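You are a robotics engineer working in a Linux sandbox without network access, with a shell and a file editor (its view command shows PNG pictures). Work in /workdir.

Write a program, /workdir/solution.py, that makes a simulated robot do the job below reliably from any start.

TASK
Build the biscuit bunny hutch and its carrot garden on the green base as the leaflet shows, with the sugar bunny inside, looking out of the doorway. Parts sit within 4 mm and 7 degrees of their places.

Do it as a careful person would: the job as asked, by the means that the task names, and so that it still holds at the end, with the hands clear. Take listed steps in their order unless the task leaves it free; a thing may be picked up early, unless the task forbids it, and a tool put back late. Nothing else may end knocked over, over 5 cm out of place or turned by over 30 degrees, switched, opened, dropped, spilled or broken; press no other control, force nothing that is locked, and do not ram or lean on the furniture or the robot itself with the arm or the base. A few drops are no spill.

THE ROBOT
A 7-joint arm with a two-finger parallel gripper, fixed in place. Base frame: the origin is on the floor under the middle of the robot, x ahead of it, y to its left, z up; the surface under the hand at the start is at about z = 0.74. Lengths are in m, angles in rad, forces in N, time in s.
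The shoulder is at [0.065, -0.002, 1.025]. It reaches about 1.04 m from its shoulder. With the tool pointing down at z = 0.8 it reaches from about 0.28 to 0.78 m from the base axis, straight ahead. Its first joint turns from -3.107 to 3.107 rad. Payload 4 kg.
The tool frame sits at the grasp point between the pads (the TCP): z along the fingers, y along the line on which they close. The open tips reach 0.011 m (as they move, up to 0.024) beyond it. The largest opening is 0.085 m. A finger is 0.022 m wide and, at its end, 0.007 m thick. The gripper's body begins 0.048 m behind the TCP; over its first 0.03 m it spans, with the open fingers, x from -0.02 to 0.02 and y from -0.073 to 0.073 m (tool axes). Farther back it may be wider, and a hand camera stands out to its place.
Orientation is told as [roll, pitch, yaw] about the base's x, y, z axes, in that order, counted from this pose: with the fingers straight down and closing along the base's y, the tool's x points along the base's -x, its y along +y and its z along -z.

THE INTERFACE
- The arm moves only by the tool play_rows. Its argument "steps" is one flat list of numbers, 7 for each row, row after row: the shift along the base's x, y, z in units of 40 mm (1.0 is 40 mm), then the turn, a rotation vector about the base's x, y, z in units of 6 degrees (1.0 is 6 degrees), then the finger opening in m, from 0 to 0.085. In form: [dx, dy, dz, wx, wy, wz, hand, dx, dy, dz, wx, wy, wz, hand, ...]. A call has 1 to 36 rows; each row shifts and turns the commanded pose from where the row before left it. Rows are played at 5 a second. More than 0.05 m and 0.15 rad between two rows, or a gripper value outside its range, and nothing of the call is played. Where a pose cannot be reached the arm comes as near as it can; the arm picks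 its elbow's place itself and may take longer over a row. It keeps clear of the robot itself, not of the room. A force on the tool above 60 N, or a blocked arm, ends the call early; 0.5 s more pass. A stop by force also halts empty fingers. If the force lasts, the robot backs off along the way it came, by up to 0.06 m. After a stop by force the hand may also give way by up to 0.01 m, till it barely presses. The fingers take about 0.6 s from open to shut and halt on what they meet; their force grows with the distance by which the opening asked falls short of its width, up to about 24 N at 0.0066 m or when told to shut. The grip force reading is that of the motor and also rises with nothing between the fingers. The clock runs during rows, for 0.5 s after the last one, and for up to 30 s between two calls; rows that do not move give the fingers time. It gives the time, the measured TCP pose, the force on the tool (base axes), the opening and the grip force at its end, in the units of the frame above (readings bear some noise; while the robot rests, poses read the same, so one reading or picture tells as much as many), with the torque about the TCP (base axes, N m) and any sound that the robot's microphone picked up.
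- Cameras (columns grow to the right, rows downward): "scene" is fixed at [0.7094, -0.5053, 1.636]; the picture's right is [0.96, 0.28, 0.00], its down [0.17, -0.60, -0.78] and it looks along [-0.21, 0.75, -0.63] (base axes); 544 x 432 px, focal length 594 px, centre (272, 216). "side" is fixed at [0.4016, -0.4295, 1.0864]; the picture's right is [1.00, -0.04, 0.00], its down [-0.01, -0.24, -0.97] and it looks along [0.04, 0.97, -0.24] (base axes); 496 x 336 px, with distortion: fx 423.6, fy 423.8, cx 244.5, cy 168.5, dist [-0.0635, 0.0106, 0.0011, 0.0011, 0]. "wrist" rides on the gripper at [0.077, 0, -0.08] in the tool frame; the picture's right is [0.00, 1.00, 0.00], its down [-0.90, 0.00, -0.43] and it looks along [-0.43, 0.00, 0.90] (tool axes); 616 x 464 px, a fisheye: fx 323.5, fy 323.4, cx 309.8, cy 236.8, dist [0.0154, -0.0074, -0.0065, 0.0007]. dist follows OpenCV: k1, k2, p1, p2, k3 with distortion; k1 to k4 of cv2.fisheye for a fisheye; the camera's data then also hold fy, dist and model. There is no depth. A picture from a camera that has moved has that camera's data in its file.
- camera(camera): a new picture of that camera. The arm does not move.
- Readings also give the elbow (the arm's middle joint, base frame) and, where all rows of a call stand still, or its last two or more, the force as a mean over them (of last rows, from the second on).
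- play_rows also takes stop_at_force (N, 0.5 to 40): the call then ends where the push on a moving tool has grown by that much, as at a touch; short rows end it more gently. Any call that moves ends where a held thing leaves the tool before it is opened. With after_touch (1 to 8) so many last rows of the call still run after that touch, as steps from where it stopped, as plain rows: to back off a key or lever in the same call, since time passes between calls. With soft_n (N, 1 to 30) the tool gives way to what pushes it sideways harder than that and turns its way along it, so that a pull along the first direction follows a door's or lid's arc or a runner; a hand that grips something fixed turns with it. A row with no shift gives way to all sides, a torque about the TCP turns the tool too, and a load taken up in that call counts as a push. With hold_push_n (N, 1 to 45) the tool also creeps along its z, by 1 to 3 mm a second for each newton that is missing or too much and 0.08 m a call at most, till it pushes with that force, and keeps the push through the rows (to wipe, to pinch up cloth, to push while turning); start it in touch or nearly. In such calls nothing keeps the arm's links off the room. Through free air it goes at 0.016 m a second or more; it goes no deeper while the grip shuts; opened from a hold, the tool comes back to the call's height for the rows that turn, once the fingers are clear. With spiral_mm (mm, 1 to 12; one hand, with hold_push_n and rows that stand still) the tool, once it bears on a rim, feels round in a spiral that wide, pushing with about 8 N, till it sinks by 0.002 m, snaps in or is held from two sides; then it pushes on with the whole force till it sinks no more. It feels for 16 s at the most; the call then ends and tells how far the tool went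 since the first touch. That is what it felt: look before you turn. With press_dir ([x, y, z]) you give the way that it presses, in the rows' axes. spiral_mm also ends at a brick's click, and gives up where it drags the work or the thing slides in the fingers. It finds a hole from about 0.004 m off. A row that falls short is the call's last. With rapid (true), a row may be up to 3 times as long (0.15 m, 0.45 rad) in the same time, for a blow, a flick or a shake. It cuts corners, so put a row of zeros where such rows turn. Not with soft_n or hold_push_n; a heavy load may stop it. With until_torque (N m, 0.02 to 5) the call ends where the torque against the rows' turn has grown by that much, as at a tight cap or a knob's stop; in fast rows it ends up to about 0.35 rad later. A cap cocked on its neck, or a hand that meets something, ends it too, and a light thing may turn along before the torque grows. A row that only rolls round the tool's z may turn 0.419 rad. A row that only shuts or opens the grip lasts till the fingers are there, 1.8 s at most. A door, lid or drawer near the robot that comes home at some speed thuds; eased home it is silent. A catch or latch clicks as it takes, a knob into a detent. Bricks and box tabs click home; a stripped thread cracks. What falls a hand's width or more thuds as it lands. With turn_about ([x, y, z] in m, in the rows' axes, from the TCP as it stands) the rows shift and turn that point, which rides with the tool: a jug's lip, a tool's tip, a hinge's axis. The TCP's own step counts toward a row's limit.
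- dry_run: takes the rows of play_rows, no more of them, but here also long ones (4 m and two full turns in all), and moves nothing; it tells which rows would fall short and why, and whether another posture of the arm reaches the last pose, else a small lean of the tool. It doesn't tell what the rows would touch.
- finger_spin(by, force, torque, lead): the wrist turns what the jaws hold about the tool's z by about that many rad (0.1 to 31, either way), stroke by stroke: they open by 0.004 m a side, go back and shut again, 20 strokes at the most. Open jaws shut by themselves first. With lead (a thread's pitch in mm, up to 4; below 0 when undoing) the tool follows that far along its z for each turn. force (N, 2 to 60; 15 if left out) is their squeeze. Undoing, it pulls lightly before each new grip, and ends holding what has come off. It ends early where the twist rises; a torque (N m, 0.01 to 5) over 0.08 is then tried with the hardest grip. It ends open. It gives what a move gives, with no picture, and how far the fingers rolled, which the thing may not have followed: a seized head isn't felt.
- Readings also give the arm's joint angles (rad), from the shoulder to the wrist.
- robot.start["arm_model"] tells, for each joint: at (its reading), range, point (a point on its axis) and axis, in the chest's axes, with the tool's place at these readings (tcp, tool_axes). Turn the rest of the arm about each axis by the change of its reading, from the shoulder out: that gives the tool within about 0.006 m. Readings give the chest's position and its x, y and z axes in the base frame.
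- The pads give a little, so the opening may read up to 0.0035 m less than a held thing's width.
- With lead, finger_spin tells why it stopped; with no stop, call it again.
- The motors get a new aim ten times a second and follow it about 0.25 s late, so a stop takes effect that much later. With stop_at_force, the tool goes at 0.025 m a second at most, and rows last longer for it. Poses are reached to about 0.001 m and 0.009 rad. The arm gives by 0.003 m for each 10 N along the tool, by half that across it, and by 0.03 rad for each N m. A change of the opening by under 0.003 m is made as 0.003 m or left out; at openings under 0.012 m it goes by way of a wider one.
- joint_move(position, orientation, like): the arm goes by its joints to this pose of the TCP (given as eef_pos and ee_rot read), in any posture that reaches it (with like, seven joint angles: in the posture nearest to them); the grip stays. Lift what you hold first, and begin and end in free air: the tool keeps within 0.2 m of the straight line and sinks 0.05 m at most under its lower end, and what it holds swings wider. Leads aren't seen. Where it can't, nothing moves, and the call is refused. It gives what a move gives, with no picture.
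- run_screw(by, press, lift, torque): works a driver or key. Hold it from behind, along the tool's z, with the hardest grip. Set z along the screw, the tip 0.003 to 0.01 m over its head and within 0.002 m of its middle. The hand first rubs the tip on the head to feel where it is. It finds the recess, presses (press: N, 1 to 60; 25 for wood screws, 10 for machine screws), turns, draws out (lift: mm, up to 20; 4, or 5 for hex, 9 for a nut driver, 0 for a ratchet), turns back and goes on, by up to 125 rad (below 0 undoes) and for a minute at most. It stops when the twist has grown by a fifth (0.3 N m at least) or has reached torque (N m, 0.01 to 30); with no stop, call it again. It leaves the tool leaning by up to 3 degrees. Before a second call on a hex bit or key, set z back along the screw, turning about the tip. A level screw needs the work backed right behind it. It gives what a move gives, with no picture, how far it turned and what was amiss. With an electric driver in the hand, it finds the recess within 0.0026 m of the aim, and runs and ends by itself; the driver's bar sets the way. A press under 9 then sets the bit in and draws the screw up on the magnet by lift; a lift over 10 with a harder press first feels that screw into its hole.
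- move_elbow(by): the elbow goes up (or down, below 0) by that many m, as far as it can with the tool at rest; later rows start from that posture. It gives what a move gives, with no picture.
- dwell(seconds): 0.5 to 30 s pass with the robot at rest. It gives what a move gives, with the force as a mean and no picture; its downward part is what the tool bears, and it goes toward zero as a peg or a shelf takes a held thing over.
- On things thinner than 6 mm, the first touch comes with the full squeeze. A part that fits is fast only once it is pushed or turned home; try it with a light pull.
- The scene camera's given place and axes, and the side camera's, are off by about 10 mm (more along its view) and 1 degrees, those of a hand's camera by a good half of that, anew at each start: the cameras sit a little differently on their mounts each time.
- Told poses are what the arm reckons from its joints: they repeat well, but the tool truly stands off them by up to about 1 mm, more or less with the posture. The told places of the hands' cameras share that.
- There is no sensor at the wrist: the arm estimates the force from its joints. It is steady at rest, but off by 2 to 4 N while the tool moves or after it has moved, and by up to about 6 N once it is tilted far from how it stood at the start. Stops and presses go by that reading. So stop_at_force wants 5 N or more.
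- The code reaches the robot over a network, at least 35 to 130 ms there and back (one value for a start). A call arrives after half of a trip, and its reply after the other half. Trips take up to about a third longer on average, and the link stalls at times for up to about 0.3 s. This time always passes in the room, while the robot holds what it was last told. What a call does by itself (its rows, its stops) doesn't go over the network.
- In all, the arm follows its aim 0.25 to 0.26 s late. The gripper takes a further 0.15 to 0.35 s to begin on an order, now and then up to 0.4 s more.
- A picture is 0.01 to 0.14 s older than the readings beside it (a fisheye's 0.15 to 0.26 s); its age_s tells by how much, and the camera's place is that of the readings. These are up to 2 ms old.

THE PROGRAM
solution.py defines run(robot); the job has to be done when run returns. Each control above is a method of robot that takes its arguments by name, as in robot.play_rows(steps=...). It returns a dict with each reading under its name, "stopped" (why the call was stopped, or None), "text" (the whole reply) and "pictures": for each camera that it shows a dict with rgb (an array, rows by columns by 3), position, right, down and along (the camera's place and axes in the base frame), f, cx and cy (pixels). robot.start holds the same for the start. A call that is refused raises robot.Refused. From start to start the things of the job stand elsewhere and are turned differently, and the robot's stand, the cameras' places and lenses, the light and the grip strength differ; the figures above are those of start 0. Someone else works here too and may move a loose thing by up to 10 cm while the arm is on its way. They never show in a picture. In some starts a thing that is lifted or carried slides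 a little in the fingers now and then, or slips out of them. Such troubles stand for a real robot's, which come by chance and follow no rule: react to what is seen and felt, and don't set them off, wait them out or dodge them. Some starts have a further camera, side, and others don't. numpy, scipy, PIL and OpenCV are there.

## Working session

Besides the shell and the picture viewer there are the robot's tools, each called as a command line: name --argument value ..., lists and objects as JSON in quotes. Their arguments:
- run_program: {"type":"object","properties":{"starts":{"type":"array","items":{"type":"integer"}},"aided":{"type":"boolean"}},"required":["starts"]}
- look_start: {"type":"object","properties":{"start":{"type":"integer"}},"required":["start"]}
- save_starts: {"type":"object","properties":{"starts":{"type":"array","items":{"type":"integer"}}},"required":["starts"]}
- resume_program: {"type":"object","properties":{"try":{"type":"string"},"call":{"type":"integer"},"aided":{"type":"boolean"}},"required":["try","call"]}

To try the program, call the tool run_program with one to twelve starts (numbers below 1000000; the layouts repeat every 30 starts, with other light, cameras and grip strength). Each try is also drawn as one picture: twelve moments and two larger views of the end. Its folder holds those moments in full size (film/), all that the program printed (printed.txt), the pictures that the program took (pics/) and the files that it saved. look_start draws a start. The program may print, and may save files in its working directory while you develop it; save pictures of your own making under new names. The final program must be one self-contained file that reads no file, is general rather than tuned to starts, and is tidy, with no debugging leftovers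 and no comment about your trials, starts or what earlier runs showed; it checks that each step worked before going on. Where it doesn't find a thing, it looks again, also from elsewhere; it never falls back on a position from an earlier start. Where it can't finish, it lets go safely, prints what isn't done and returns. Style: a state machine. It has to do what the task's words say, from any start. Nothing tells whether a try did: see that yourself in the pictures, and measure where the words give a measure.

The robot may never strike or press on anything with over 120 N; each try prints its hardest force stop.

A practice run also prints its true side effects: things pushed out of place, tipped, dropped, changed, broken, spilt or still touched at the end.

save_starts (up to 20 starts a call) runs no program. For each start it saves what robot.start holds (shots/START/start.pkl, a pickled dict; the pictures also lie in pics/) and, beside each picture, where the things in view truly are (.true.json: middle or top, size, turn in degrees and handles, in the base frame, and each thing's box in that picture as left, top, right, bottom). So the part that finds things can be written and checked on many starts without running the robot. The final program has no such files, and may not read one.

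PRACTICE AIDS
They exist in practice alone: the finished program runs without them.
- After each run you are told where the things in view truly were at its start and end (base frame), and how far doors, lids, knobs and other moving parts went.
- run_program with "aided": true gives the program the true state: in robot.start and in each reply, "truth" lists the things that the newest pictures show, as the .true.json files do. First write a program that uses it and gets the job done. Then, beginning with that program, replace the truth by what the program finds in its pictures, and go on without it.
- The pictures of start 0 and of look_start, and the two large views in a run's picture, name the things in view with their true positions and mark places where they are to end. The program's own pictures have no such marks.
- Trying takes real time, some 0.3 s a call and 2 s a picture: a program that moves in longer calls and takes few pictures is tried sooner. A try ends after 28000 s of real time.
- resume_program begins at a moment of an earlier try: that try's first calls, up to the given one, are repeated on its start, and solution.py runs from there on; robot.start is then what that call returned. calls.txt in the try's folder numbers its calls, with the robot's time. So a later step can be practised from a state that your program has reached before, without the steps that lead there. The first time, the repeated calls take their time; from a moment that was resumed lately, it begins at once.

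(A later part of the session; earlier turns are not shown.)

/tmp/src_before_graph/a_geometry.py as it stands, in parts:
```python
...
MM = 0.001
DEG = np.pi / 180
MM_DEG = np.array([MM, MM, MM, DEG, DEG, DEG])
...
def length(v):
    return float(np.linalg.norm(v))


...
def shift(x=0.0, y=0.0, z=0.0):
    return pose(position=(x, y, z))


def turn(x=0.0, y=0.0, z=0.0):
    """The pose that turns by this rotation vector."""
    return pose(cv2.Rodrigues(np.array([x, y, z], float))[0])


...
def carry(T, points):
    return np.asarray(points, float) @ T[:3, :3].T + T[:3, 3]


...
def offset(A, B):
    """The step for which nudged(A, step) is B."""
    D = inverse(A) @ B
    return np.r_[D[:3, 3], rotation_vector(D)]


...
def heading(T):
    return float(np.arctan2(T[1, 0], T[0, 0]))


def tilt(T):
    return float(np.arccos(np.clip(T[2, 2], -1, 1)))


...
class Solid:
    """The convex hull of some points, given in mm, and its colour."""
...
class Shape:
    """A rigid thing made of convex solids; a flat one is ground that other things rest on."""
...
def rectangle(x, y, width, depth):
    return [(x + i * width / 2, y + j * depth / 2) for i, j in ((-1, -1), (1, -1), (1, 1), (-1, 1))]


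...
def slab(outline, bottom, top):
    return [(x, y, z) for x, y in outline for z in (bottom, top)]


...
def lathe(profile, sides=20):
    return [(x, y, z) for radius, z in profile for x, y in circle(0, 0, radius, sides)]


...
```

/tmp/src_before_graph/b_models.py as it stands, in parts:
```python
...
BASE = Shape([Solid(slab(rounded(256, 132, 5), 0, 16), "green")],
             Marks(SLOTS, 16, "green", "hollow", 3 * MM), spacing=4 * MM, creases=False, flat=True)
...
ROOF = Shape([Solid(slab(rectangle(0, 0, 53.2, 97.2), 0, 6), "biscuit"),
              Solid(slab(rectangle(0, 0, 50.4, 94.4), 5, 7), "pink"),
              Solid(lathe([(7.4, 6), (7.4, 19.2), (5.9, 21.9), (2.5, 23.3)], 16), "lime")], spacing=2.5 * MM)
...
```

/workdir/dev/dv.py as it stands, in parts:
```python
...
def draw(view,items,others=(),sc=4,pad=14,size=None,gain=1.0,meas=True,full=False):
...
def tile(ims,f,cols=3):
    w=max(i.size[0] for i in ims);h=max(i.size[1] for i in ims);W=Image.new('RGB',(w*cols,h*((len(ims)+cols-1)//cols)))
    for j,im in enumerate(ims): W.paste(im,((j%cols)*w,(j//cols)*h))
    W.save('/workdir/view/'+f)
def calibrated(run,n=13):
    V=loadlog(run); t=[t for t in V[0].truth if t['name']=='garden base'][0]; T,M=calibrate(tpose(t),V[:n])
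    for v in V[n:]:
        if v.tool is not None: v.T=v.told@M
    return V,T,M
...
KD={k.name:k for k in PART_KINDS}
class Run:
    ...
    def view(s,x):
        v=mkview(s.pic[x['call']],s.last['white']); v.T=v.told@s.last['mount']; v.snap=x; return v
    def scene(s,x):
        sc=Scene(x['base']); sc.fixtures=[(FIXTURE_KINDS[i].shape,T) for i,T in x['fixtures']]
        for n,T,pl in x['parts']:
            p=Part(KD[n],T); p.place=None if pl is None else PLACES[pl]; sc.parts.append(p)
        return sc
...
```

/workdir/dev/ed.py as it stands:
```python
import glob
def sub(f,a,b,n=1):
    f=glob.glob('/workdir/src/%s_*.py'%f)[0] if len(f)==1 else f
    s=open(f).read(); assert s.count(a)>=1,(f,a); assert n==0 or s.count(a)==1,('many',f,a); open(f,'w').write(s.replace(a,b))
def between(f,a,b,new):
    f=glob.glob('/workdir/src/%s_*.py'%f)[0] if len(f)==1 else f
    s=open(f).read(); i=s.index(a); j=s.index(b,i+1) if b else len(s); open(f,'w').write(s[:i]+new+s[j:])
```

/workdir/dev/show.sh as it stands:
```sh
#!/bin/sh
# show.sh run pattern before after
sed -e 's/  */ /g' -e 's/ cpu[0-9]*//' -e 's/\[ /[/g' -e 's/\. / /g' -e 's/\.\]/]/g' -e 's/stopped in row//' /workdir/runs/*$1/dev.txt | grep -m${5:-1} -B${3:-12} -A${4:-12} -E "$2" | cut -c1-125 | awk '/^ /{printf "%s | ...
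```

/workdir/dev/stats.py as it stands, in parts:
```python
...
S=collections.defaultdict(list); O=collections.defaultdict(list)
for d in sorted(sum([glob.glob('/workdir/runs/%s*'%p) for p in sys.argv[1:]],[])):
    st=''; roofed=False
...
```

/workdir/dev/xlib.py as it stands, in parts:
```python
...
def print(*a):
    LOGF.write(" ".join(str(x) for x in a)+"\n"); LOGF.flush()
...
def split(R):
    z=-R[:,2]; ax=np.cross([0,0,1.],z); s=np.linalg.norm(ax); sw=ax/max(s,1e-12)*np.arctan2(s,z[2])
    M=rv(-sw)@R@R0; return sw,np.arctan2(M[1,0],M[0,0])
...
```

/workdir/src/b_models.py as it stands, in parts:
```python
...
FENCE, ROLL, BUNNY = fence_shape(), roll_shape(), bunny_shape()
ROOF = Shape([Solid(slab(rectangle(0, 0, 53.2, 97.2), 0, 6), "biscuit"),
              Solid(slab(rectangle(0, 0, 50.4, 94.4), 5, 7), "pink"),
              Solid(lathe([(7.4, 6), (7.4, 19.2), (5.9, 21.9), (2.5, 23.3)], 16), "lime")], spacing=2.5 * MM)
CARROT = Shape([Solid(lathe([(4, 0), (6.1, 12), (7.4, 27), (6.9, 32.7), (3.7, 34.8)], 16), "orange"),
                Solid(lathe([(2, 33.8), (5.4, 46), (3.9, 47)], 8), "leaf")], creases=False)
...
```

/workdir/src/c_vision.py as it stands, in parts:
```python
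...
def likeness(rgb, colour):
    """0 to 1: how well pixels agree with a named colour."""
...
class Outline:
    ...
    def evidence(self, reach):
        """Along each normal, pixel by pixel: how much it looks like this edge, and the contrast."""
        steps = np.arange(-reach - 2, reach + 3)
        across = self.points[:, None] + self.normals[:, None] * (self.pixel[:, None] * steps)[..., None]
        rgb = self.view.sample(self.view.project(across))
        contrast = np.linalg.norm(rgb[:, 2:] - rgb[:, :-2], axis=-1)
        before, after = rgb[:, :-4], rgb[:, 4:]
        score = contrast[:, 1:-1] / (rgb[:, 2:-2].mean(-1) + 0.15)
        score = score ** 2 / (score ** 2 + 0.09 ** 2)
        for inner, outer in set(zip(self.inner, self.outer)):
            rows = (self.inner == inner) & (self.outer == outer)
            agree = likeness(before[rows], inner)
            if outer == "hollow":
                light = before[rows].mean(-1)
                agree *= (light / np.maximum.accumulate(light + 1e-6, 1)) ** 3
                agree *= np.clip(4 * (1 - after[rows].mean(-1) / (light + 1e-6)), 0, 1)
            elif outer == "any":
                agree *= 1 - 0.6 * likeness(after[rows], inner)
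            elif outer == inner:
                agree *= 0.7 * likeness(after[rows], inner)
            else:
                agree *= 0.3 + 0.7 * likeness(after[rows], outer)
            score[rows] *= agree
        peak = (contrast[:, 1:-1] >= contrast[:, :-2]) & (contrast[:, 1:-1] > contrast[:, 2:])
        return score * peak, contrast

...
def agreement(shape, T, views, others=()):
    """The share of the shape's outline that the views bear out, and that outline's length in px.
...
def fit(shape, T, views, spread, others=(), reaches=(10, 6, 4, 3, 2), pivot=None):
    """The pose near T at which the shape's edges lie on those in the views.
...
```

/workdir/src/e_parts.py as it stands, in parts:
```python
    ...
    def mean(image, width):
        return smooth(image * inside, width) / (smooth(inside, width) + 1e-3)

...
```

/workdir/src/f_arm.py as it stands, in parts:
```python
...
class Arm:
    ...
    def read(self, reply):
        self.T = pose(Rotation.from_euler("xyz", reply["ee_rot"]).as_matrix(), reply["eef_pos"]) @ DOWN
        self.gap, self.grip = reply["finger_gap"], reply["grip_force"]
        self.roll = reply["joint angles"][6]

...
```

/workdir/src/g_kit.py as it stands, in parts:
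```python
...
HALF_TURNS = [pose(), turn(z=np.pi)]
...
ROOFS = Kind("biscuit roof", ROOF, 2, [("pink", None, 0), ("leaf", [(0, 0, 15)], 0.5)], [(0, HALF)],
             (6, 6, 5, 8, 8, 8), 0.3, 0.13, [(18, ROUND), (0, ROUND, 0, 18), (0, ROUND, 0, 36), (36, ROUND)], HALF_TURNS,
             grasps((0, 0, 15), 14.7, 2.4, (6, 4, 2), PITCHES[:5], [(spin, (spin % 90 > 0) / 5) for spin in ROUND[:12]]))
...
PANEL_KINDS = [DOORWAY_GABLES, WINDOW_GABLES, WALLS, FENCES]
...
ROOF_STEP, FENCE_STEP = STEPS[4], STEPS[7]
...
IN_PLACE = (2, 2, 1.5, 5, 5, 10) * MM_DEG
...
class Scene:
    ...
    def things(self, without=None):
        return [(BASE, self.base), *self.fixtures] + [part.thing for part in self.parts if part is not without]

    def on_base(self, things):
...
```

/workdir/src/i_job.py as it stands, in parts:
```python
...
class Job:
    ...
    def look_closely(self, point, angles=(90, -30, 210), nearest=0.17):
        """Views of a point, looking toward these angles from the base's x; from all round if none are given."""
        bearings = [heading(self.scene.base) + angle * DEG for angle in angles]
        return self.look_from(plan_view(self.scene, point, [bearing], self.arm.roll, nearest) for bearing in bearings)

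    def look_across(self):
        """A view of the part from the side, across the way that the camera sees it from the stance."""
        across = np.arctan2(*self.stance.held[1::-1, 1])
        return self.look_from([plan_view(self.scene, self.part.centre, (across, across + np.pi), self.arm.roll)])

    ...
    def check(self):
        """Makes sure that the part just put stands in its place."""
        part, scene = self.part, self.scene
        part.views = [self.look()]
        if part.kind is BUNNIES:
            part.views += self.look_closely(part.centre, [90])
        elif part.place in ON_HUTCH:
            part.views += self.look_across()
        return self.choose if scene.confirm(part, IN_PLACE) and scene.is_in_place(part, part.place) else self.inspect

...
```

View /workdir/view/roof_a.png

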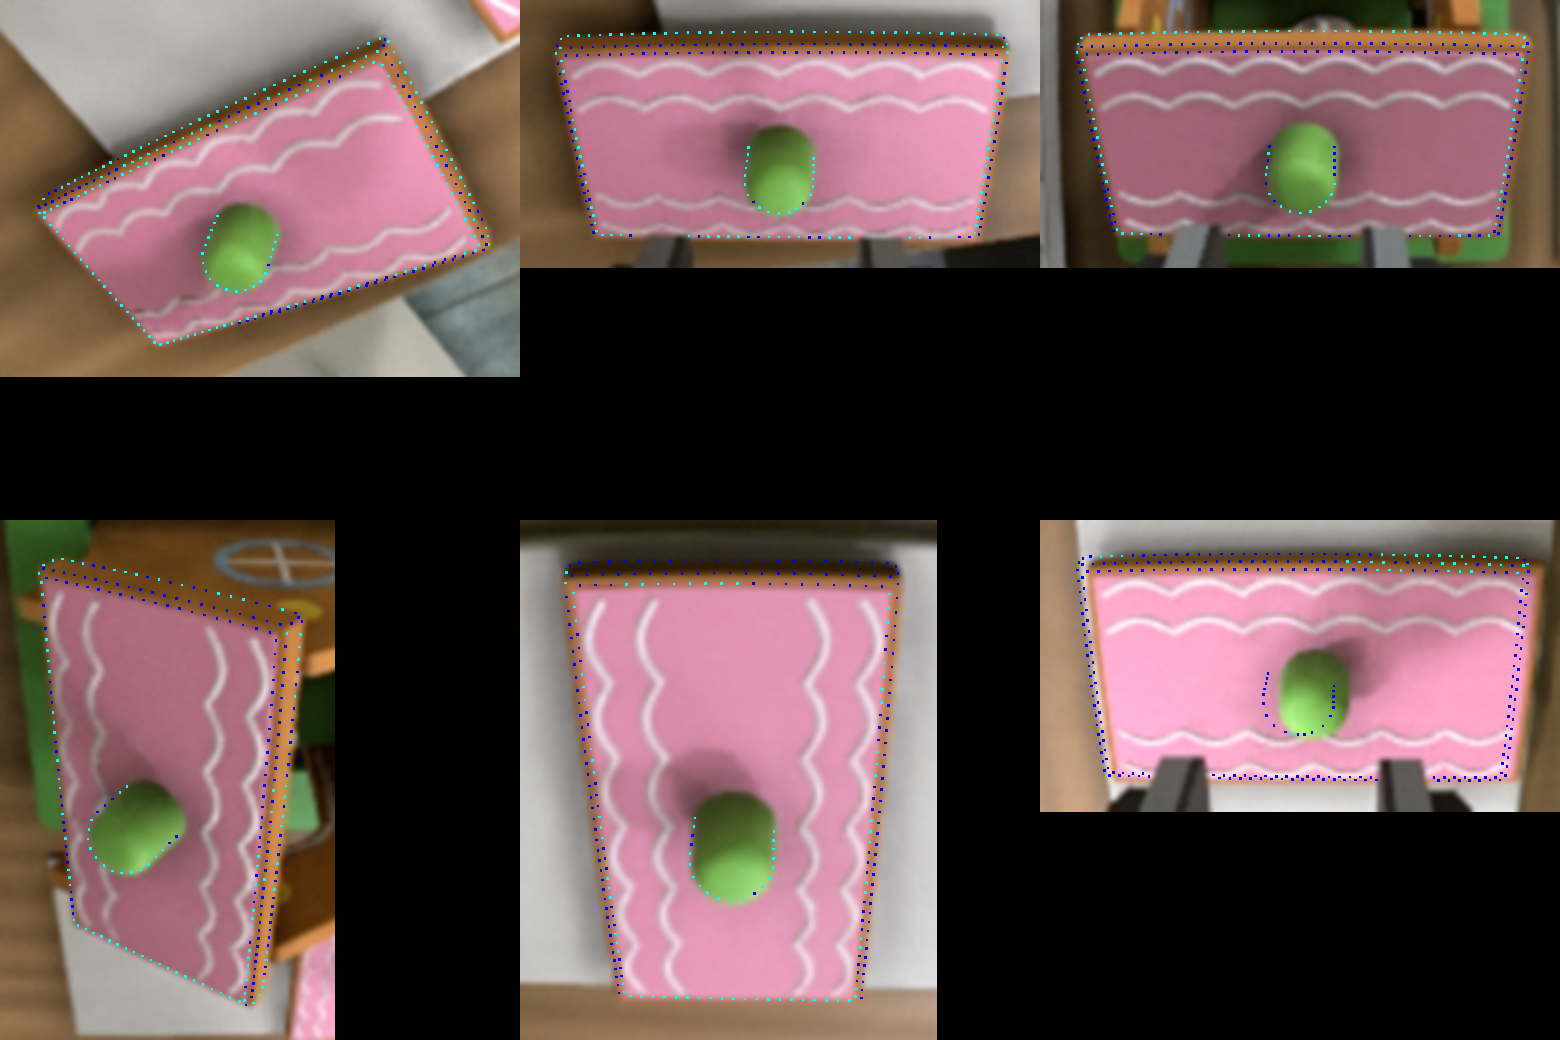

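```bash
cd /workdir && cat > dev/t40.py <<'EOF'
exec(open('/workdir/dev/dv.py').read())
import os
def sets(runs,name,states):
    out=[]
    for run in runs:
        R=Run(run); cur=[]
        for i,x in enumerate(R.snaps):
            mine=x['part'] is not False and x['part'] is not None and x['parts'] and x['parts'][x['part']][0]==name
            if x['what']=='state' and x['state'] in ('choose','pick','survey','inspect'):
                if cur and mine and x['state']!='survey':
                    sc=R.scene(x); p=sc.parts[x['part']]; V=[R.view(y) for y in cur]
                    ts=[t for v in V for t in (v.truth or []) if t['name']==name]
                    if ts: out.append((run,cur[0]['state'],p.T,V,sc.things(p),min(ts,key=lambda t:length(p.centre-t['centre'])),p.place and sc.goal(p.place)))
                cur=[]
            elif x['what']=='view' and x['state'] in states and mine: cur.append(x)
    return out
def roof(w=53.2,d=97.2,t=6,pw=50.4,pd=94.4,p0=6,p1=7,r=7.4,h=23.3,creases=False):
    return Shape([Solid(slab(rectangle(0,0,w,d),0,t),"biscuit"),Solid(slab(rectangle(0,0,pw,pd),p0,p1),"pink"),
       Solid(lathe([(r,p1),(r,h-4.1),(r-1.5,h-1.4),(2.5,h)],16),"lime")],spacing=2.5*MM,creases=creases)
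def score(shape,S,show=False):
    A=[];E=[];Tl=[]
    for run,st,T,V,oth,t,goal in S:
        if goal is not None: T=min((goal@tw for tw in HALF_TURNS),key=lambda G:abs(offset(G,T)[5]))
        F=fit(shape,T,V,IN_PLACE if goal is not None else ROOFS.play,oth,(8,5,3,2)); A.append(agreement(shape,F,V,oth)[0])
        E.append((carry(F,(0,0,.0116))-t['centre'])/MM); Tl.append(tilt(F)/DEG-t['tilt'])
    return 'agree %.3f min %.2f | err rms %s max %s | tilt rms %.2f max %.1f'%(np.mean(A),min(A),np.sqrt(np.mean(np.square(E),0)),np.abs(E).max(0),np.sqrt(np.mean(np.square(Tl))),np.abs(Tl).max())
if __name__=='__main__':
    S=sets(['019_start%d'%i for i in (121,123,144,136,142,0,2,7,9,20,21)],'biscuit roof',('check','locate','approach')); print(len(S))
    for a in sys.argv[1:]: print(a,score(ROOF if a=='old' else eval('roof(%s)'%a),S),flush=True)
EOF
(python dev/t40.py old "" "creases=True" "p1=6.3" "p1=6.3,pw=50,pd=94" > /tmp/a.txt 2>&1 & python dev/t40.py "p1=6.3,pw=51,pd=95" "p1=6.3,w=54,d=98" "p1=6.3,r=7" "p1=6.3,r=7.7" "p1=6.3,h=22.5" >/tmp/b.txt 2>&1; wait); cat /tmp/a.txt /tmp/b.txt
```

```text
45
old agree 0.311 min 0.22 | err rms [0.48 0.58 0.47] max [1.08 1.17 1.12] | tilt rms 1.99 max 5.7
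 agree 0.362 min 0.22 | err rms [0.48 0.58 0.46] max [1.07 1.23 1.1 ] | tilt rms 2.10 max 5.8
creases=True agree 0.310 min 0.22 | err rms [0.48 0.58 0.46] max [1.09 1.19 1.13] | tilt rms 2.00 max 5.7
p1=6.3 agree 0.298 min 0.20 | err rms [0.5  0.55 0.6 ] max [1.19 1.25 1.56] | tilt rms 1.51 max 4.9
p1=6.3,pw=50,pd=94 agree 0.297 min 0.20 | err rms [0.52 0.56 0.76] max [1.29 1.27 2.09] | tilt rms 1.53 max 4.8
45
p1=6.3,pw=51,pd=95 agree 0.309 min 0.20 | err rms [0.49 0.54 0.46] max [1.08 1.26 1.2 ] | tilt rms 1.45 max 4.9
p1=6.3,w=54,d=98 agree 0.301 min 0.20 | err rms [0.51 0.53 0.58] max [1.25 1.02 1.56] | tilt rms 1.17 max 4.8
p1=6.3,r=7 agree 0.290 min 0.19 | err rms [0.51 0.54 0.8 ] max [1.23 1.33 1.9 ] | tilt rms 1.41 max 4.9
p1=6.3,r=7.7 agree 0.295 min 0.19 | err rms [0.49 0.56 0.55] max [1.13 1.22 1.58] | tilt rms 1.55 max 4.9
p1=6.3,h=22.5 agree 0.292 min 0.19 | err rms [0.52 0.54 0.77] max [1.21 1.3  1.88] | tilt rms 1.42 max 4.9
```

```bash
cd /workdir && cat > /tmp/t.py <<'EOF'
__name__='x'; exec(open('/workdir/dev/t40.py').read())
S=sets(['019_start144','019_start2'],'biscuit roof',('check',)); ims=[]; sh=roof()
for run,st,T,V,oth,t,goal in S:
    G=min((goal@tw for tw in HALF_TURNS),key=lambda G:abs(offset(G,T)[5])); F=fit(sh,G,V,IN_PLACE,oth,(8,5,3,2))
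    print(run,offset(G,F)/MM_DEG,agreement(sh,G,V,oth)[0],agreement(sh,F,V,oth)[0],[round(agreement(sh,fit(sh,G,V,IN_PLACE,oth,r),V,oth)[0],2) for r in ((5,3,2),(3,2,2))])
    if abs(offset(G,F)[4])>3*DEG and len(ims)<4:
        ims+=[draw(v,[(sh,P)],oth,size=700) for P in (G,F) for v in V]
ims=[i if i.size[0]>i.size[1] else i.rotate(90,expand=True) for i in ims]
tile(ims,'roof_b.png',2)
EOF
python /tmp/t.py
```

```text
019_start144 [-1.32  0.62 -0.52 -0.13  5.18  0.04] 0.4234722236711161 0.45069741583261536 [np.float64(0.46), np.float64(0.47)]
019_start144 [-0.19 -0.03  0.45 -0.4  -0.35  0.04] 0.3023419336086239 0.30478061041491655 [np.float64(0.31), np.float64(0.31)]
019_start2 [-1.84  0.8  -0.68  0.92  4.93  0.95] 0.280966639822292 0.47064207996177915 [np.float64(0.42), np.float64(0.41)]
019_start2 [-0.45  1.19  0.39  0.42 -0.57  0.59] 0.22372498981654254 0.3213724801530943 [np.float64(0.32), np.float64(0.32)]
```

View /workdir/view/roof_b.png

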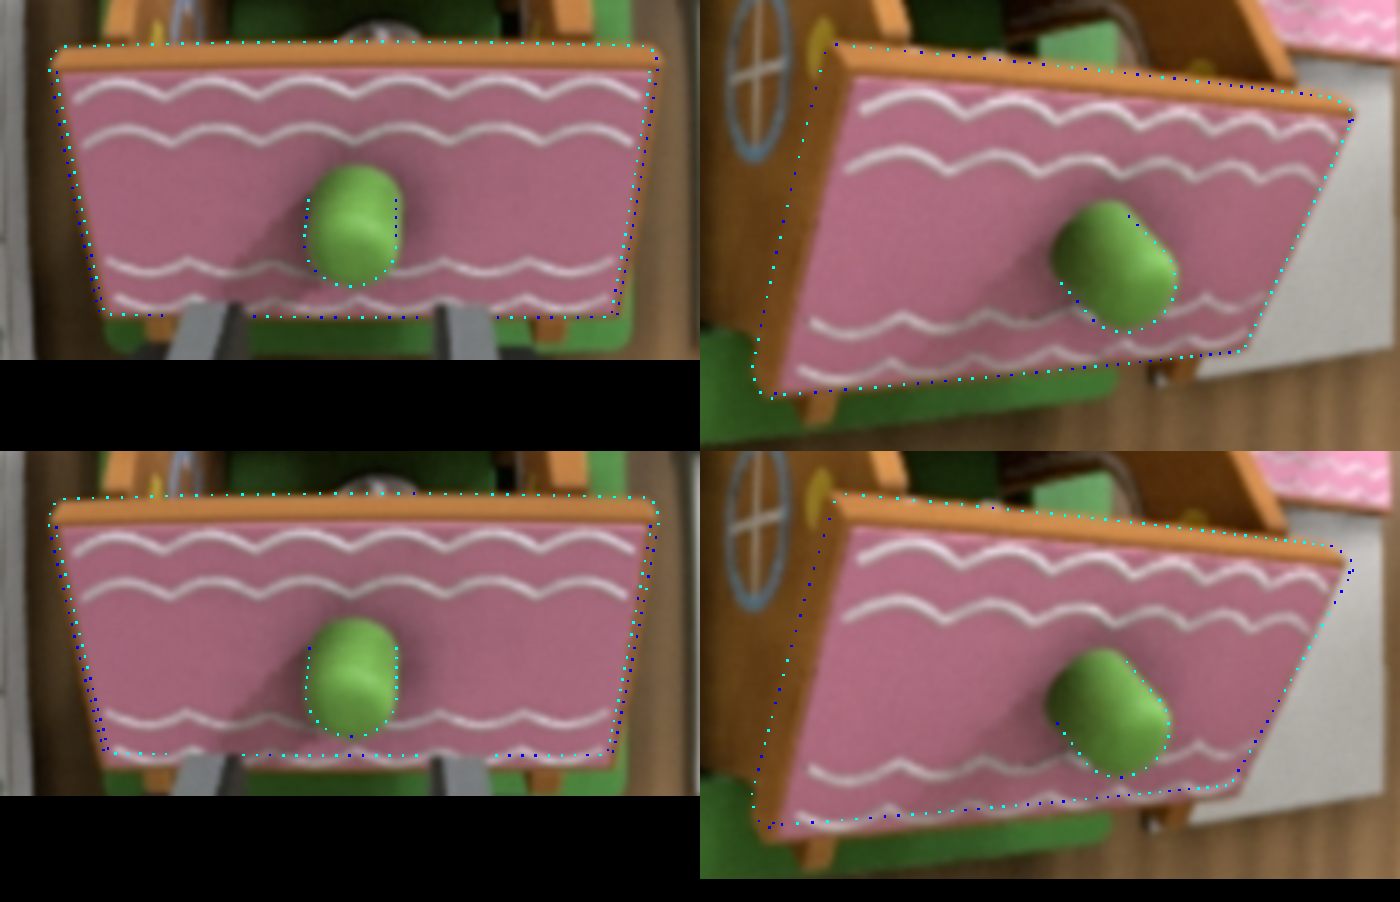

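```bash
cd /workdir && sed -i 's/p0=6,p1=7/p0=6.1,p1=7/; s/lathe(\[(r,p1),/lathe([(r,p1+.1),/' dev/t40.py && (python dev/t40.py "" "p1=6.6" "p1=6.6,pw=51,pd=95" "pw=51,pd=95"  "pw=51,pd=95,w=54,d=98" > /tmp/a.txt 2>&1 & python dev/t40.py "p1=7.4" "pw=51.6,pd=95.6,w=54,d=98" "r=7.6" "h=24" "t=6.5,p0=6.6,p1=7.3" >/tmp/b.txt 2>&1; wait); cat /tmp/a.txt /tmp/b.txt
```

```text
45
 agree 0.378 min 0.25 | err rms [0.48 0.59 0.51] max [1.14 1.14 1.19] | tilt rms 2.44 max 6.4
p1=6.6 agree 0.347 min 0.26 | err rms [0.48 0.58 0.56] max [0.97 1.15 1.37] | tilt rms 1.94 max 5.8
p1=6.6,pw=51,pd=95 agree 0.355 min 0.24 | err rms [0.49 0.59 0.53] max [1.07 1.13 1.34] | tilt rms 2.83 max 7.0
pw=51,pd=95 agree 0.385 min 0.26 | err rms [0.48 0.59 0.55] max [1.08 1.23 1.61] | tilt rms 3.02 max 7.4
pw=51,pd=95,w=54,d=98 agree 0.358 min 0.24 | err rms [0.57 0.62 0.66] max [1.37 1.39 1.39] | tilt rms 2.63 max 6.5
45
p1=7.4 agree 0.407 min 0.28 | err rms [0.48 0.59 0.56] max [1.25 1.23 1.61] | tilt rms 2.76 max 6.7
pw=51.6,pd=95.6,w=54,d=98 agree 0.365 min 0.25 | err rms [0.61 0.69 0.82] max [1.36 1.54 2.51] | tilt rms 3.57 max 8.1
r=7.6 agree 0.378 min 0.26 | err rms [0.47 0.59 0.5 ] max [1.12 1.14 1.27] | tilt rms 2.42 max 6.3
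h=24 agree 0.375 min 0.25 | err rms [0.48 0.6  0.53] max [1.17 1.17 1.49] | tilt rms 2.41 max 6.4
t=6.5,p0=6.6,p1=7.3 agree 0.366 min 0.26 | err rms [0.47 0.57 0.52] max [1.19 1.04 1.38] | tilt rms 1.99 max 5.3
```

```bash
cd /workdir && python - <<'EOF'
exec(open('/workdir/dev/ed.py').read())
sub('c','''            elif outer == "any":
''','''            elif inner == "pink":
                # The icing has white lines on it; its edge is where no more of it follows.
                agree *= 1 - 0.9 * np.maximum.accumulate(likeness(after[rows], inner)[:, ::-1], 1)[:, ::-1]
            elif outer == "any":
''')
EOF
(python dev/t40.py old "" "p1=6.6" "pw=51,pd=95"  "pw=51,pd=95,w=54,d=98" > /tmp/a.txt 2>&1 & python dev/t40.py "p1=7.4" "p1=7.8" "p1=7.4,pw=51,pd=95" "p1=7.4,w=54,d=98" "t=6.5,p0=6.6,p1=7.5" >/tmp/b.txt 2>&1; wait); cat /tmp/a.txt /tmp/b.txt
```

```text
45
old agree 0.376 min 0.30 | err rms [0.46 0.57 0.43] max [0.92 1.21 0.95] | tilt rms 1.14 max 5.1
 agree 0.450 min 0.35 | err rms [0.47 0.58 0.48] max [1.15 1.23 1.27] | tilt rms 2.09 max 5.7
p1=6.6 agree 0.430 min 0.34 | err rms [0.48 0.6  0.56] max [1.07 1.28 1.44] | tilt rms 1.91 max 5.3
pw=51,pd=95 agree 0.432 min 0.32 | err rms [0.52 0.61 0.58] max [1.36 1.52 1.26] | tilt rms 3.24 max 7.0
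pw=51,pd=95,w=54,d=98 agree 0.423 min 0.33 | err rms [0.61 0.7  0.7 ] max [1.5  1.74 1.72] | tilt rms 3.00 max 5.8
45
p1=7.4 agree 0.466 min 0.35 | err rms [0.47 0.58 0.54] max [1.23 1.2  1.28] | tilt rms 2.48 max 6.2
p1=7.8 agree 0.459 min 0.35 | err rms [0.49 0.6  0.69] max [1.39 1.18 1.49] | tilt rms 2.92 max 6.6
p1=7.4,pw=51,pd=95 agree 0.426 min 0.33 | err rms [0.54 0.63 0.73] max [1.42 1.45 1.51] | tilt rms 3.63 max 7.3
p1=7.4,w=54,d=98 agree 0.450 min 0.35 | err rms [0.52 0.63 0.58] max [1.31 1.52 1.52] | tilt rms 1.99 max 5.2
t=6.5,p0=6.6,p1=7.5 agree 0.458 min 0.35 | err rms [0.46 0.57 0.54] max [1.19 1.09 1.19] | tilt rms 1.74 max 5.0
```

```bash
cd /workdir && cat > /tmp/t.py <<'EOF'
__name__='x'; exec(open('/workdir/dev/t40.py').read())
S=sets(['019_start%d'%i for i in (121,123,144,136,142,0,2,7,9,20,21)],'biscuit roof',('check','locate','approach'))
S2=[]
for run,st,T,V,oth,t,goal in S:
    if goal is not None: G=min((goal@tw for tw in HALF_TURNS),key=lambda G:abs(offset(G,T)[5]))
    elif t['tilt']<1: G=shift(*T[:2,3],t['foot_top_z'][0])@turn(z=heading(T))
    else: continue
    S2.append((fit(roof(),G,V,(2,2,.5,.1,.1,2)*MM_DEG,oth,(4,3,2)),V,oth))
def val(p):
    sh=roof(p0=p['t']+.1,**p); return np.mean([agreement(sh,fit(sh,T,V,(1,1,.5,.1,.1,1)*MM_DEG,oth,(2,2)),V,oth)[0] for T,V,oth in S2[::2]+S2[1::4]])
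p=dict(w=53.2,d=97.2,t=6,pw=50.4,pd=94.4,p1=7.2,r=7.4,h=23.3); best=val(p); print(len(S2),best)
for st in (.6,.3):
    for k in p:
        for s in (1,-1):
            moved=False
            while True:
                q=dict(p); q[k]+=s*st*(1 if k in('w','d','pw','pd','h') else .5); v=val(q)
                if v<=best+.001: break
                p,best,moved=q,v,True
            if moved: break
    print({k:round(v,2) for k,v in p.items()},best,flush=True)
print(score(roof(p0=p['t']+.1,**p),S))
EOF
python /tmp/t.py
```

```text
43 0.44295535878076764
{'w': 53.2, 'd': 97.2, 't': 5.7, 'pw': 49.8, 'pd': 93.8, 'p1': 7.5, 'r': 7.4, 'h': 23.3} 0.47530245682507033
{'w': 53.2, 'd': 97.2, 't': 5.7, 'pw': 49.8, 'pd': 93.8, 'p1': 7.5, 'r': 7.4, 'h': 23.3} 0.47530245682507033
agree 0.484 min 0.36 | err rms [0.46 0.58 0.5 ] max [0.91 1.08 1.3 ] | tilt rms 1.96 max 5.8
```

```bash
cd /workdir && cat > /tmp/t.py <<'EOF'
__name__='x'; exec(open('/workdir/dev/t40.py').read())
S=sets(['019_start%d'%i for i in (121,123,144,136,142,0,2,7,9,20,21)],'biscuit roof',('check','locate','approach'))
sh=roof(t=5.8,p0=5.9,pw=49.8,pd=93.8,p1=7.4); ims=[]
for run,st,T,V,oth,t,goal in S:
    if goal is not None: T=min((goal@tw for tw in HALF_TURNS),key=lambda G:abs(offset(G,T)[5]))
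    F=fit(sh,T,V,IN_PLACE if goal is not None else ROOFS.play,oth,(8,5,3,2)); e=tilt(F)/DEG-t['tilt']
    if abs(e)>2:
        F2=fit(sh,T,V,IN_PLACE,oth,(3,2,2))
        print(run,st,len(V),round(e,1),'%.2f'%agreement(sh,F,V,oth)[0],'short: %.1f %.2f'%(tilt(F2)/DEG-t['tilt'],agreement(sh,F2,V,oth)[0]))
        if len(ims)<4: ims+=[draw(v,[(sh,F)],oth,size=640) for v in V]
ims=[i if i.size[0]>i.size[1] else i.rotate(90,expand=True) for i in ims]
tile(ims,'roof_c.png',2)
EOF
python /tmp/t.py
```

```text
019_start123 check 2 5.6 0.49 short: 0.9 0.50
019_start0 check 2 5.1 0.50 short: 0.7 0.49
019_start9 locate 2 4.5 0.54 short: 4.5 0.54
019_start9 check 2 4.0 0.50 short: 0.7 0.52
019_start20 check 2 4.1 0.63 short: 0.7 0.62
```

View /workdir/view/roof_c.png

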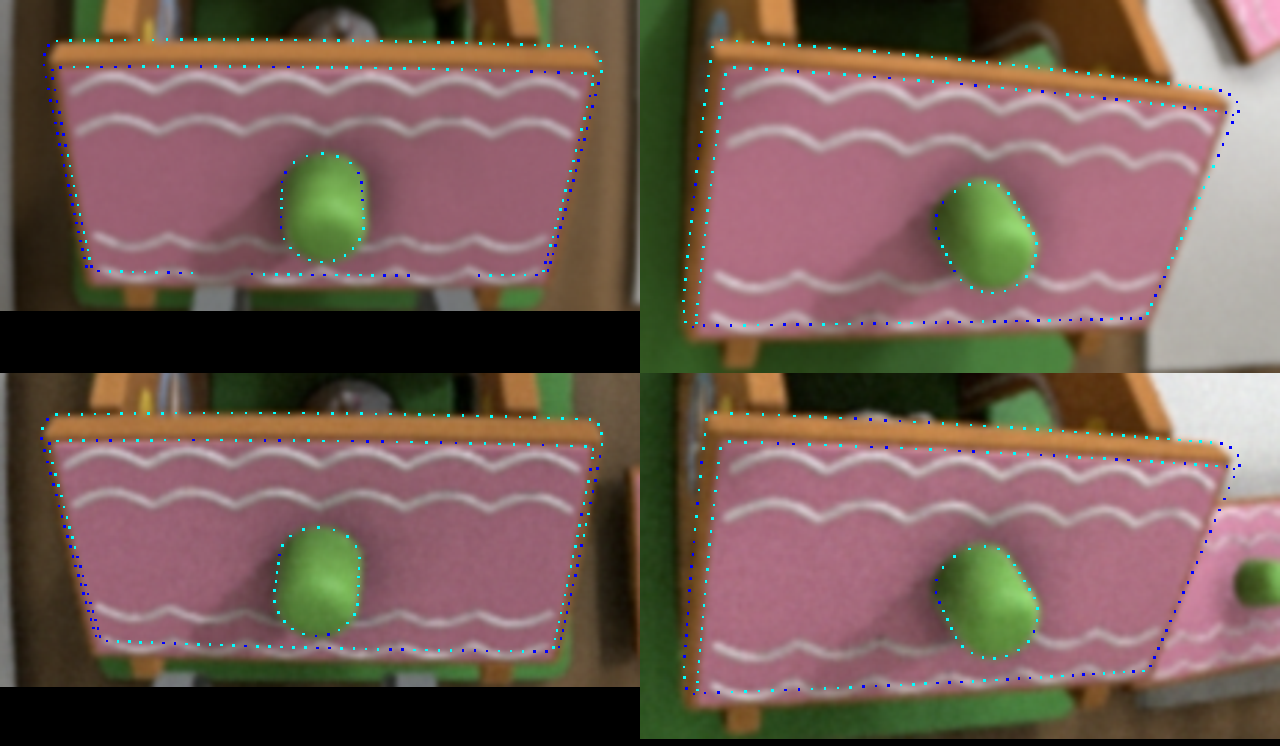

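```bash
cd /workdir && python - <<'EOF'
exec(open('/workdir/dev/ed.py').read())
between('b','ROOF = Shape(','CARROT =','''ROOF = Shape([Solid(slab(rectangle(0, 0, 53.2, 97.2), 0, 5.8), "biscuit"),
              Solid(slab(rectangle(0, 0, 49.8, 93.8), 5.9, 7.3), "pink"),
              Solid(lathe([(7.4, 7.4), (7.4, 19.2), (5.9, 21.9), (2.5, 23.3)], 16), "lime")], spacing=2.5 * MM, creases=False)
''')
sub('i','''            part.views += self.look_across()
        return self.choose if''','''            part.views += self.look_closely(part.centre, [180 if part.place.T[0, 2] > 0 else 0])
        return self.choose if''')
sub('g','''        return [(BASE, self.base), *self.fixtures] + [part.thing for part in self.parts if part is not without]
''','''        """The shapes and poses of all that is known. A roof in its place lies as the gables make it lie."""
        return [(BASE, self.base), *self.fixtures] + [(ROOF, self.goal(part.place)) if part.place in ROOF_STEP else part.thing
                                                      for part in self.parts if part is not without]
''')
EOF
dev/show.sh 019_start144 "^inspect" 1 12 | cut -c1-900; dev/show.sh 019_start142 "^inspect" 3 8 2 | cut -c1-900;  dev/show.sh 019_start123 "^inspect" 3 6 2 | cut -c1-900; grep -h -A2 "^reseat\|^release" runs/019*/dev.txt | grep -B1 -A3 "^reseat" | cut -c1-130 | head -30
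```

```text
choose [271] t510:
inspect [271] t510: base 0.60 2793 [0 0.4 -0.1 0 0 -0.1] | fit t wall 0.55 0.00 [3.2 2.2 0.2 9.2 2.5 3.3] err [-1 -1 1] y2 t1/0  | SETBACK a side wall is off its place |
survey [277] t531: base 0.75 13390 [0.3 -0.5 -0.1 0 0 0 ] | stock fix 11112 able: able: wall: ence:1,1,1 roof: roll:0 rrot:2,2,2,1 unny: door [0.46, 0.96] | fit gable 0.25 0.27 [-0.1 1.3 -0.2 1.3 -0.2 0 ] err [0 -1 0] y-0 t1/0  | off the doorway gable [0.5 0.8 0.6 1 ] | fit gable 0.27 0.31 [-0.3 -0.3 -0.1 0.2 0.1 0.3] err [0 -2 1] y-0 t0/0  | off the window gable [0.7 0.7 0.9 0.4] | fit t wall 0.47 0.44 [-0.2 0.5 0.1 0.3 0.2 1.1] err [1 -1 1] y0 t0/0  | off a side wall [0.4 0.6 0.8 0.6] |
 fit carrot 0.35 0.35 [0.3 -0.1 0.6 0.2 0 0 ] err [-1 0 2] y0 t1/0  | off a carrot [-0.4 -0.5 1.6 0.5] |
choose [438] t835:
inspect [438] t835: base 0.63 2632 [-0.8 0.2 0 0 0 0 ] | fit t roof 0.36 0.44 [-0.1 0.4 0 0.9 7.1 0.1] err [0 0 1] y-0 t32/32  | off a roof [0.3 1.3 0.2 0.2] |
choose [444] t854:
locate marzipan carrot [444] t854: fit carrot 0.60 0.55 [0.5 0.2 0.1 -0.3 -0.1 0 ] err [0 0 1] y0 t89/90  |
approach [451] t877: SETBACK the marzipan carrot cannot be taken |
--: fit carrot 0.42 0.43 [0.1 -0.1 0 0.1 0.3 0 ] err [-1 0 2] y0 t0/0  | off a carrot [-0.6 -0.6 1.5 0.2] |
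choose [478] t934:
inspect [478] t934: base 0.56 2819 [-0.2 0.4 -0.1 0 0 0.1] | fit t wall 0.55 0.00 [0.2 4.1 0.3 4.4 2.7 5.7] err [0 0 1] y1 t0/0  | SETBACK a side wall is off its place |
survey [484] t953: base 0.77 11982 [0.1 -0.4 0 0 0 0 ] | stock fix 11113 able: able: wall:1 ence:1,1,1 roof: roll: rrot:1 unny: door [0.38, 0.96] | fit gable 0.34 0.34 [0.4 1.1 0.1 -0.9 -0.4 -2.4] err [1 2 1] y-2 t0/0  | off the doorway gable [0.2 1.4 1.4 2.4] |

check [193] t346: fit t roof 0.32 0.34 [-2 0 0.1 0.6 5.7 0.3] err [0 0 1] y1 t38/32  | off a roof [0 0 0.5 5.8] |
inspect [197] t353: base 0.62 3437 [0.1 0.5 -0.1 0 0 0 ] | fit t roof 0.32 0.37 [1.4 0.3 -0.1 -0.8 -5.5 -0.4] err [0 0 0] y-0 t32/32  | off a roof [-0.1 -0.5 0.2 0.5] |
choose [203] t368:
locate biscuit roof [203] t368: fit t roof 0.27 0.27 [-0.6 -0.2 0.7 0.5 -1 -0.8] err [0 0 0] y-0 t1/0  |
   fit  gable 0.55 0.55 [-1.6 -0.1  2.2 -2.4  0.4  0.4] err [-2. -4.  1.] y0 t2/2 
reseat  [108] t221 cpu22
   gap 6.0 grip 22.8
   put False [ 0.3 -2.1 -1. ]
release  [114] t229 cpu22
--
   fit  gable 0.42 0.42 [ 0.3  1.6 -0.1  2.9 -0.4  0.1] err [ 1.  0. -1.] y-0 t3/3 
reseat  [169] t302 cpu19
   gap 4.1 grip 40.1
   put False [0.8 1.8 1.8]
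release  [175] t309 cpu19
   fit  gable 0.39 0.39 [0.1 2.4 0.2 2.8 0.4 0. ] err [ 1.  0. -1.] y-0 t3/3 
reseat  [178] t312 cpu19
   gap 3.6 grip 40.5
   put False [ 0.2 -0.6  1.9]
release  [183] t318 cpu19
--
   fit  gable 0.31 0.31 [-0.4 -0.5  0.7  2.8  0.8 -0.3] err [0. 0. 0.] y-0 t3/4 
reseat  [85] t170 cpu14
   gap 4.8 grip 14.5
   put False [ 0.2  0.3 -1.3]
release  [90] t176 cpu14
```

```bash
cd /workdir && dev/show.sh 019_start7 "no room" 8 22 1 | cut -c1-330;  dev/show.sh 019_start7 "biscuit wall is not yet" 22 42 1 | cut -c1-330; dev/show.sh 019_start2 "no room" 8 5 1 | cut -c1-330; dev/show.sh 019_start0 "has moved" 6 9 1 | cut -c1-330;  dev/show.sh 019_start121 "not where" 3 3 1 | cut -c1-330
```

```text
survey [3] t3: stock fix 11112 able:1 able:0 wall:0,1 ence:0,1,1 roof:1,1 roll:1 rrot:1,1,1,1 unny:2 door [1.0, 0.08] |
choose [30] t49:
locate sugar bunny [30] t49: fit bunny 0.45 0.40 [-1.2 -0.2 -0.5 -1.4 3.6 -6.5] err [1 1 0] y-2 t73/73 face 2.5 |
approach [36] t77: plan 0.5+1.8 to a free spot slant 29/50 lean 0.0/0.0 open 39 roll -0.1/-0.0 | fit bunny 0.44 0.38 [0.1 -0.2 0.2 -0.3 0.2 3.1] err [1 1 0] y-0 t73/73 face 4.3 | SETBACK the fingers have no room |
approach [39] t86: plan 0.9+1.8 to a free spot slant 31/50 lean 0.0/0.0 open 34 roll 0.0/-0.0 | fit bunny 0.46 0.51 [0 0 -0.1 0 0.1 -0.3] err [1 1 0] y-1 t74/73 face 5.6 |
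pick [42] t94: gap 25.2 grip 7.6 |
carry_over [50] t105:
put [51] t110: put False [0.1 0.2 0.5] |
release [55] t114: SETBACK the sugar bunny is not yet in its place |
choose [58] t119:
locate sugar bunny [58] t119: fit bunny 0.56 0.70 [0.3 0.2 0.8 -0.3 0 -0.7] err [1 0 1] y-1 t0/0 face 1.9 |
approach [65] t139: plan 0.0+0.0 to the bunny slant 0/0 lean 0.0/0.0 open 39 roll 2.3/2.3 | fit bunny 0.54 0.47 [-0.1 0.1 0.2 -0.2 -0.1 -1.4] err [1 0 1] y-2 t0/0 face 3.3 |
pick [68] t147: gap 25.2 grip 5.3 |
carry_over [77] t160: held err [0 1 0] y-2 t0/1 | base 0.71 2125 [-0.3 0.2 0.2 0 0 0 ] |
put [79] t164:

check [140] t265: fit t wall 0.54 0.54 [-0.9 0.1 -0.8 0 1.2 1.5] err [-1 -1 -1] y0 t4/0  | off a side wall [0.2 -0.6 -0.5 3.4] |
choose [141] t265:
locate biscuit wall [141] t265: fit t wall 0.53 0.53 [0.4 0.5 0 0.7 0 0 ] err [0 0 0] y0 t1/0  |
approach [144] t270: plan 0.6+0.3 to a side wall slant 20/20 lean 0.0/0.0 open 15 roll 1.3/-0.4 | fit t wall 0.57 0.61 [0.1 -2.3 0.8 -3.2 -0.2 0.3] err [0 -1 1] y0 t2/0  | SETBACK the fingers have no room |
approach [147] t278: plan 0.8+0.8 to a spare slot slant 38/40 lean 0.0/0.0 open 70 roll -2.2/2.2 | fit t wall 0.46 0.43 [-0.4 1.2 -0.4 1.7 0.3 -0.6] err [0 0 0] y-0 t1/0  |
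pick [150] t289: gap 57.1 grip 8.2 |
carry_over [158] t301: held err [1 1 0] y-0 t0/0 | base 0.76 2180 [2.4 1.6 0 0 0 -0.4] |
put [160] t308: put False [0.1 -0.2 0.3] |
release [162] t312: fit t wall 0.67 0.67 [-0.3 -1 0.6 1.7 0 0.3] err [1 1 0] y-0 t2/1  | SETBACK the biscuit wall is not yet in its place |
choose [166] t317:
locate biscuit wall [166] t317: fit t wall 0.51 0.51 [0.4 -1.7 -0.1 -3.3 -0.3 -0.2] err [0 0 0] y-0 t2/0  |
approach [169] t322: plan 0.0+0.0 to a side wall slant 2/0 lean 0.0/0.0 open 20 roll 0.0/-0.2 | fit t wall 0.55 0.58 [-0.1 0.7 0.1 0.8 0.3 0.6] err [0 0 0] y0 t1/0  |
pick [172] t328: gap 6.8 grip 15.0 |
carry_over [181] t340: held err [1 0 1] y-0 t0/1 | base 0.60 1868 [-0.8 -1.1 0 0 0 0.2] |
put [183] t343: stop  8: the force on the tool changed by as much a | put True [-0.2 0.8 13.1] |
put [188] t350: stop  9: the force on the tool changed by as much a | put True [0.8 0 11.4] |
put [193] t356: stop  8: the force on the tool changed by as much a | put True [-1.3 -0.5 10 ] |
put [198] t362: stop  9: the force on the tool changed by as much a | put True [-0.1 0.4 1 ] |
release [200] t366: fit t wall 0.51 0.51 [0.9 -0.2 0.7 -0.2 0.1 0.1] err [0 -1 0] y-0 t0/0  |
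check [204] t371: fit t wall 0.49 0.49 [0 -0.3 0.1 0.3 -0.2 0.4] err [0 0 0] y0 t0/0  | off a side wall [-0.6 -0.8 0.8 0.6] |
choose [205] t371:
locate doorway gable [205] t371: fit gable 0.48 0.48 [-0.8 0.3 0.1 -0.2 0.3 0.4] err [0 0 0] y0 t0/0  |
approach [208] t377: plan 0.0+0.0 to the doorway gable slant 0/0 lean 0.0/0.0 open 20 roll -2.2/1.3 | fit gable 0.52 0.56 [0.1 0 -0.3 -0.2 0 -0.1] err [0 0 0] y0 t0/0  |
pick [211] t383: gap 6.8 grip 17.5 |
carry_over [220] t395: held err [-1 0 1] y-0 t0/1 | base 0.65 549 [1.2 0.7 -0.1 0 0 -0.1] |
put [222] t402: stop  8: the force on the tool changed by as much a | put True [-1.1 -0.6 11.2] |
 fit t wall 0.60 0.60 [-0.7 0.2 -1.1 0.2 0.4 0.2] err [0 -1 -2] y0 t4/0  | off a side wall [0.6 -2.1 -0.6 4.2] |
choose [115] t204:
locate biscuit wall [115] t204: fit t wall 0.54 0.54 [0.8 -0.1 0.2 0.4 0 0 ] err [1 -1 -1] y0 t1/0  |
approach [118] t210: plan 0.5+0.1 to a side wall slant 10/10 lean 0.0/0.0 open 15 roll 1.1/-0.2 | fit t wall 0.60 0.66 [0 -0.5 1.5 -1.4 -0.1 0.1] err [1 -1 0] y0 t1/0  | SETBACK the fingers have no room |
approach [121] t216: plan 1.0+0.3 to a side wall slant 20/20 lean 1.2/0.0 open 15 roll -2.3/-0.3 | fit t wall 0.60 0.56 [-0.1 -0.3 -0.2 -0.2 0 -0.1] err [1 -1 0] y0 t1/0  |
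pick [123] t223: gap 6.7 grip 30.8 |

choose [325] t642:
locate wafer roll [325] t642: fit r roll 0.46 0.46 [1 0.7 0.8 -0.2 0.2 0 ] err [1 -1 1] y-0 t90/0  |
approach [327] t659: plan 0.0+2.1 to the wafer roll slant 0/0 lean 0.0/0.0 open 25 roll -1.0/-0.2 | fit r roll 0.28 0.11 [0 0 0 0.1 -0.2 0 ] err [54 -12 0] y-0 t90/106  | SETBACK the wafer roll has moved |
survey [330] t666: base 0.76 13263 [-0.1 0.1 0.1 0 0 0 ] | stock fix 11112 able: able: wall: ence:1,0,0 roof: roll:1 rrot:1,2,1,2 unny: door [0.58, 0.75] | fit gable 0.27 0.29 [0.4 -0.1 0.1 -0.1 0.2 0.2] err [0 0 0] y-0 t0/0  | off the doorway gable [-0.3 0.9 0.4 0.4] | fit gable 0.27 0.32 [0.1 0.1 0.4 0.1 -0.4 0 ] err [0 0 0] y

choose [195] t340:
locate biscuit roof [195] t340: fit t roof 0.05 0.05 [0 0 -0.5 -2.7 1.7 0.5] err [-24 20 -2] y0 t2/0  | SETBACK the biscuit roof is not where it was |
survey [197] t348: base 0.70 14906 [0 -0.1 0.2 0 0 0 ] | stock fix 11112 able: able: wall: ence:1,1,1 roof:1,1 roll:1 rrot:2,1,0,0 unny: door [0.33, 0.58] |
```

```bash
cd /workdir && cat > dev/t41.py <<'EOF'
exec(open('/workdir/dev/dv.py').read())
import re
for run in sys.argv[1:]:
  for d in sorted(glob.glob('/workdir/runs/%s*'%run)):
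    R=Run(d); s=d.split('start')[1].rjust(4)+' '; E=[]
    tr=[]; 
    for i,x in enumerate(R.snaps):
        if x['what']=='view' and x['state']=='carry_over':
            t=[t for t in R.pic[x['call']]['truth'] or [] if t['name']=='garden base']; nx=R.snaps[i+1]
            if t and nx['state']=='put':
                e=(nx['base'][:3,3]-t[0]['centre'])@nx['base'][:3,:3]/MM; n=0
                while R.snaps[i+1+n]['state']=='put': n+=1
                name=x['parts'][x['part']][0]
                if KD[name] in PANEL_KINDS: s+='%s(%.0f,%.0f)%s '%(name[-4],e[0]+0,e[1]+0,'*%d'%(n-1) if n>1 else ''); E.append(e[:2])
    print(s.replace('-0','0'))
EOF
python dev/t41.py 019; dev/show.sh 019_start7 "left the tool" 9 16 1 | cut -c1-250
```

```text
   0 a(1,-1) w(1,0) w(2,0)*1 a(1,0) e(1,-1) e(1,0) e(2,-1) 
 121 a(-1,0) w(-1,0) w(0,0) a(0,0) e(1,-1) e(1,-2) e(0,-1) 
 123 a(0,-1) w(0,-1) w(0,0) a(0,1) e(0,0) e(0,0) e(-1,-1) 
 136 a(1,0) w(0,0) w(1,0)*1 a(1,1) e(0,0) e(0,0) e(1,-1) 
 142 a(0,0) w(-1,0) w(0,0) a(-1,0) 
 144 a(1,0) w(1,0) w(1,0) a(1,0) 
   2 a(2,0) w(2,-1)*1 w(2,-1)*1 a(0,-1) e(1,-1)*3 e(1,-1) e(1,-2) 
  20 a(1,-1) w(0,-1) w(1,0) a(0,0) e(1,0) e(1,-1) e(0,-1) 
  21 a(-1,0) w(0,0) w(0,0) a(-1,0) e(0,0) e(0,0) e(-1,-1) 
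   7 a(0,0) w(-1,-1) w(2,0) w(1,-1)*3 a(1,1)*2 e(0,-1) e(0,-1) e(-1,-1) 
   9 a(0,0) w(1,0) w(0,0) a(0,0) e(1,0) e(0,-2) e(0,0) 

choose [270] t482:
locate biscuit roof [270] t482: fit t roof 0.31 0.31 [0.2 0.6 1 1 1.3 -0.4] err [1 0 0] y-0 t0/0  |
approach [272] t486: plan 0.0+0.6 to a roof slant 0/32 lean 0.0/0.0 open 28 roll 1.4/1.9 | fit t roof 0.26 0.21 [-0.3 -0.1 -0.3 -0.2 0.4 -0.1] err [0 0 0] y-1 t1/0  |
pick [275] t492: gap 14.8 grip 7.0 |
carry_over [284] t504: STOP 285  9: the held thing left the tool; the commanded pose is now the measured one | SOUND heard: thud | SETBACK  9: the held thing left the tool; the commanded pose is now the measured one |
recover [285] t506:
survey [286] t509: base 0.70 19026 [0.3 -0.3 0.1 0 0 -0.1] | stock fix 11112 able: able: wall: ence:0,1,0 roof:1 roll:1 rrot:2,1,1,2 unny: door [0.92, 0.54] | fit gable 0.34 0.38 [-0.3 -0.1 -0.5 -0.1 0.2 0.6] err [0 0 0] y0 t0/0  | off the doorway ga
```

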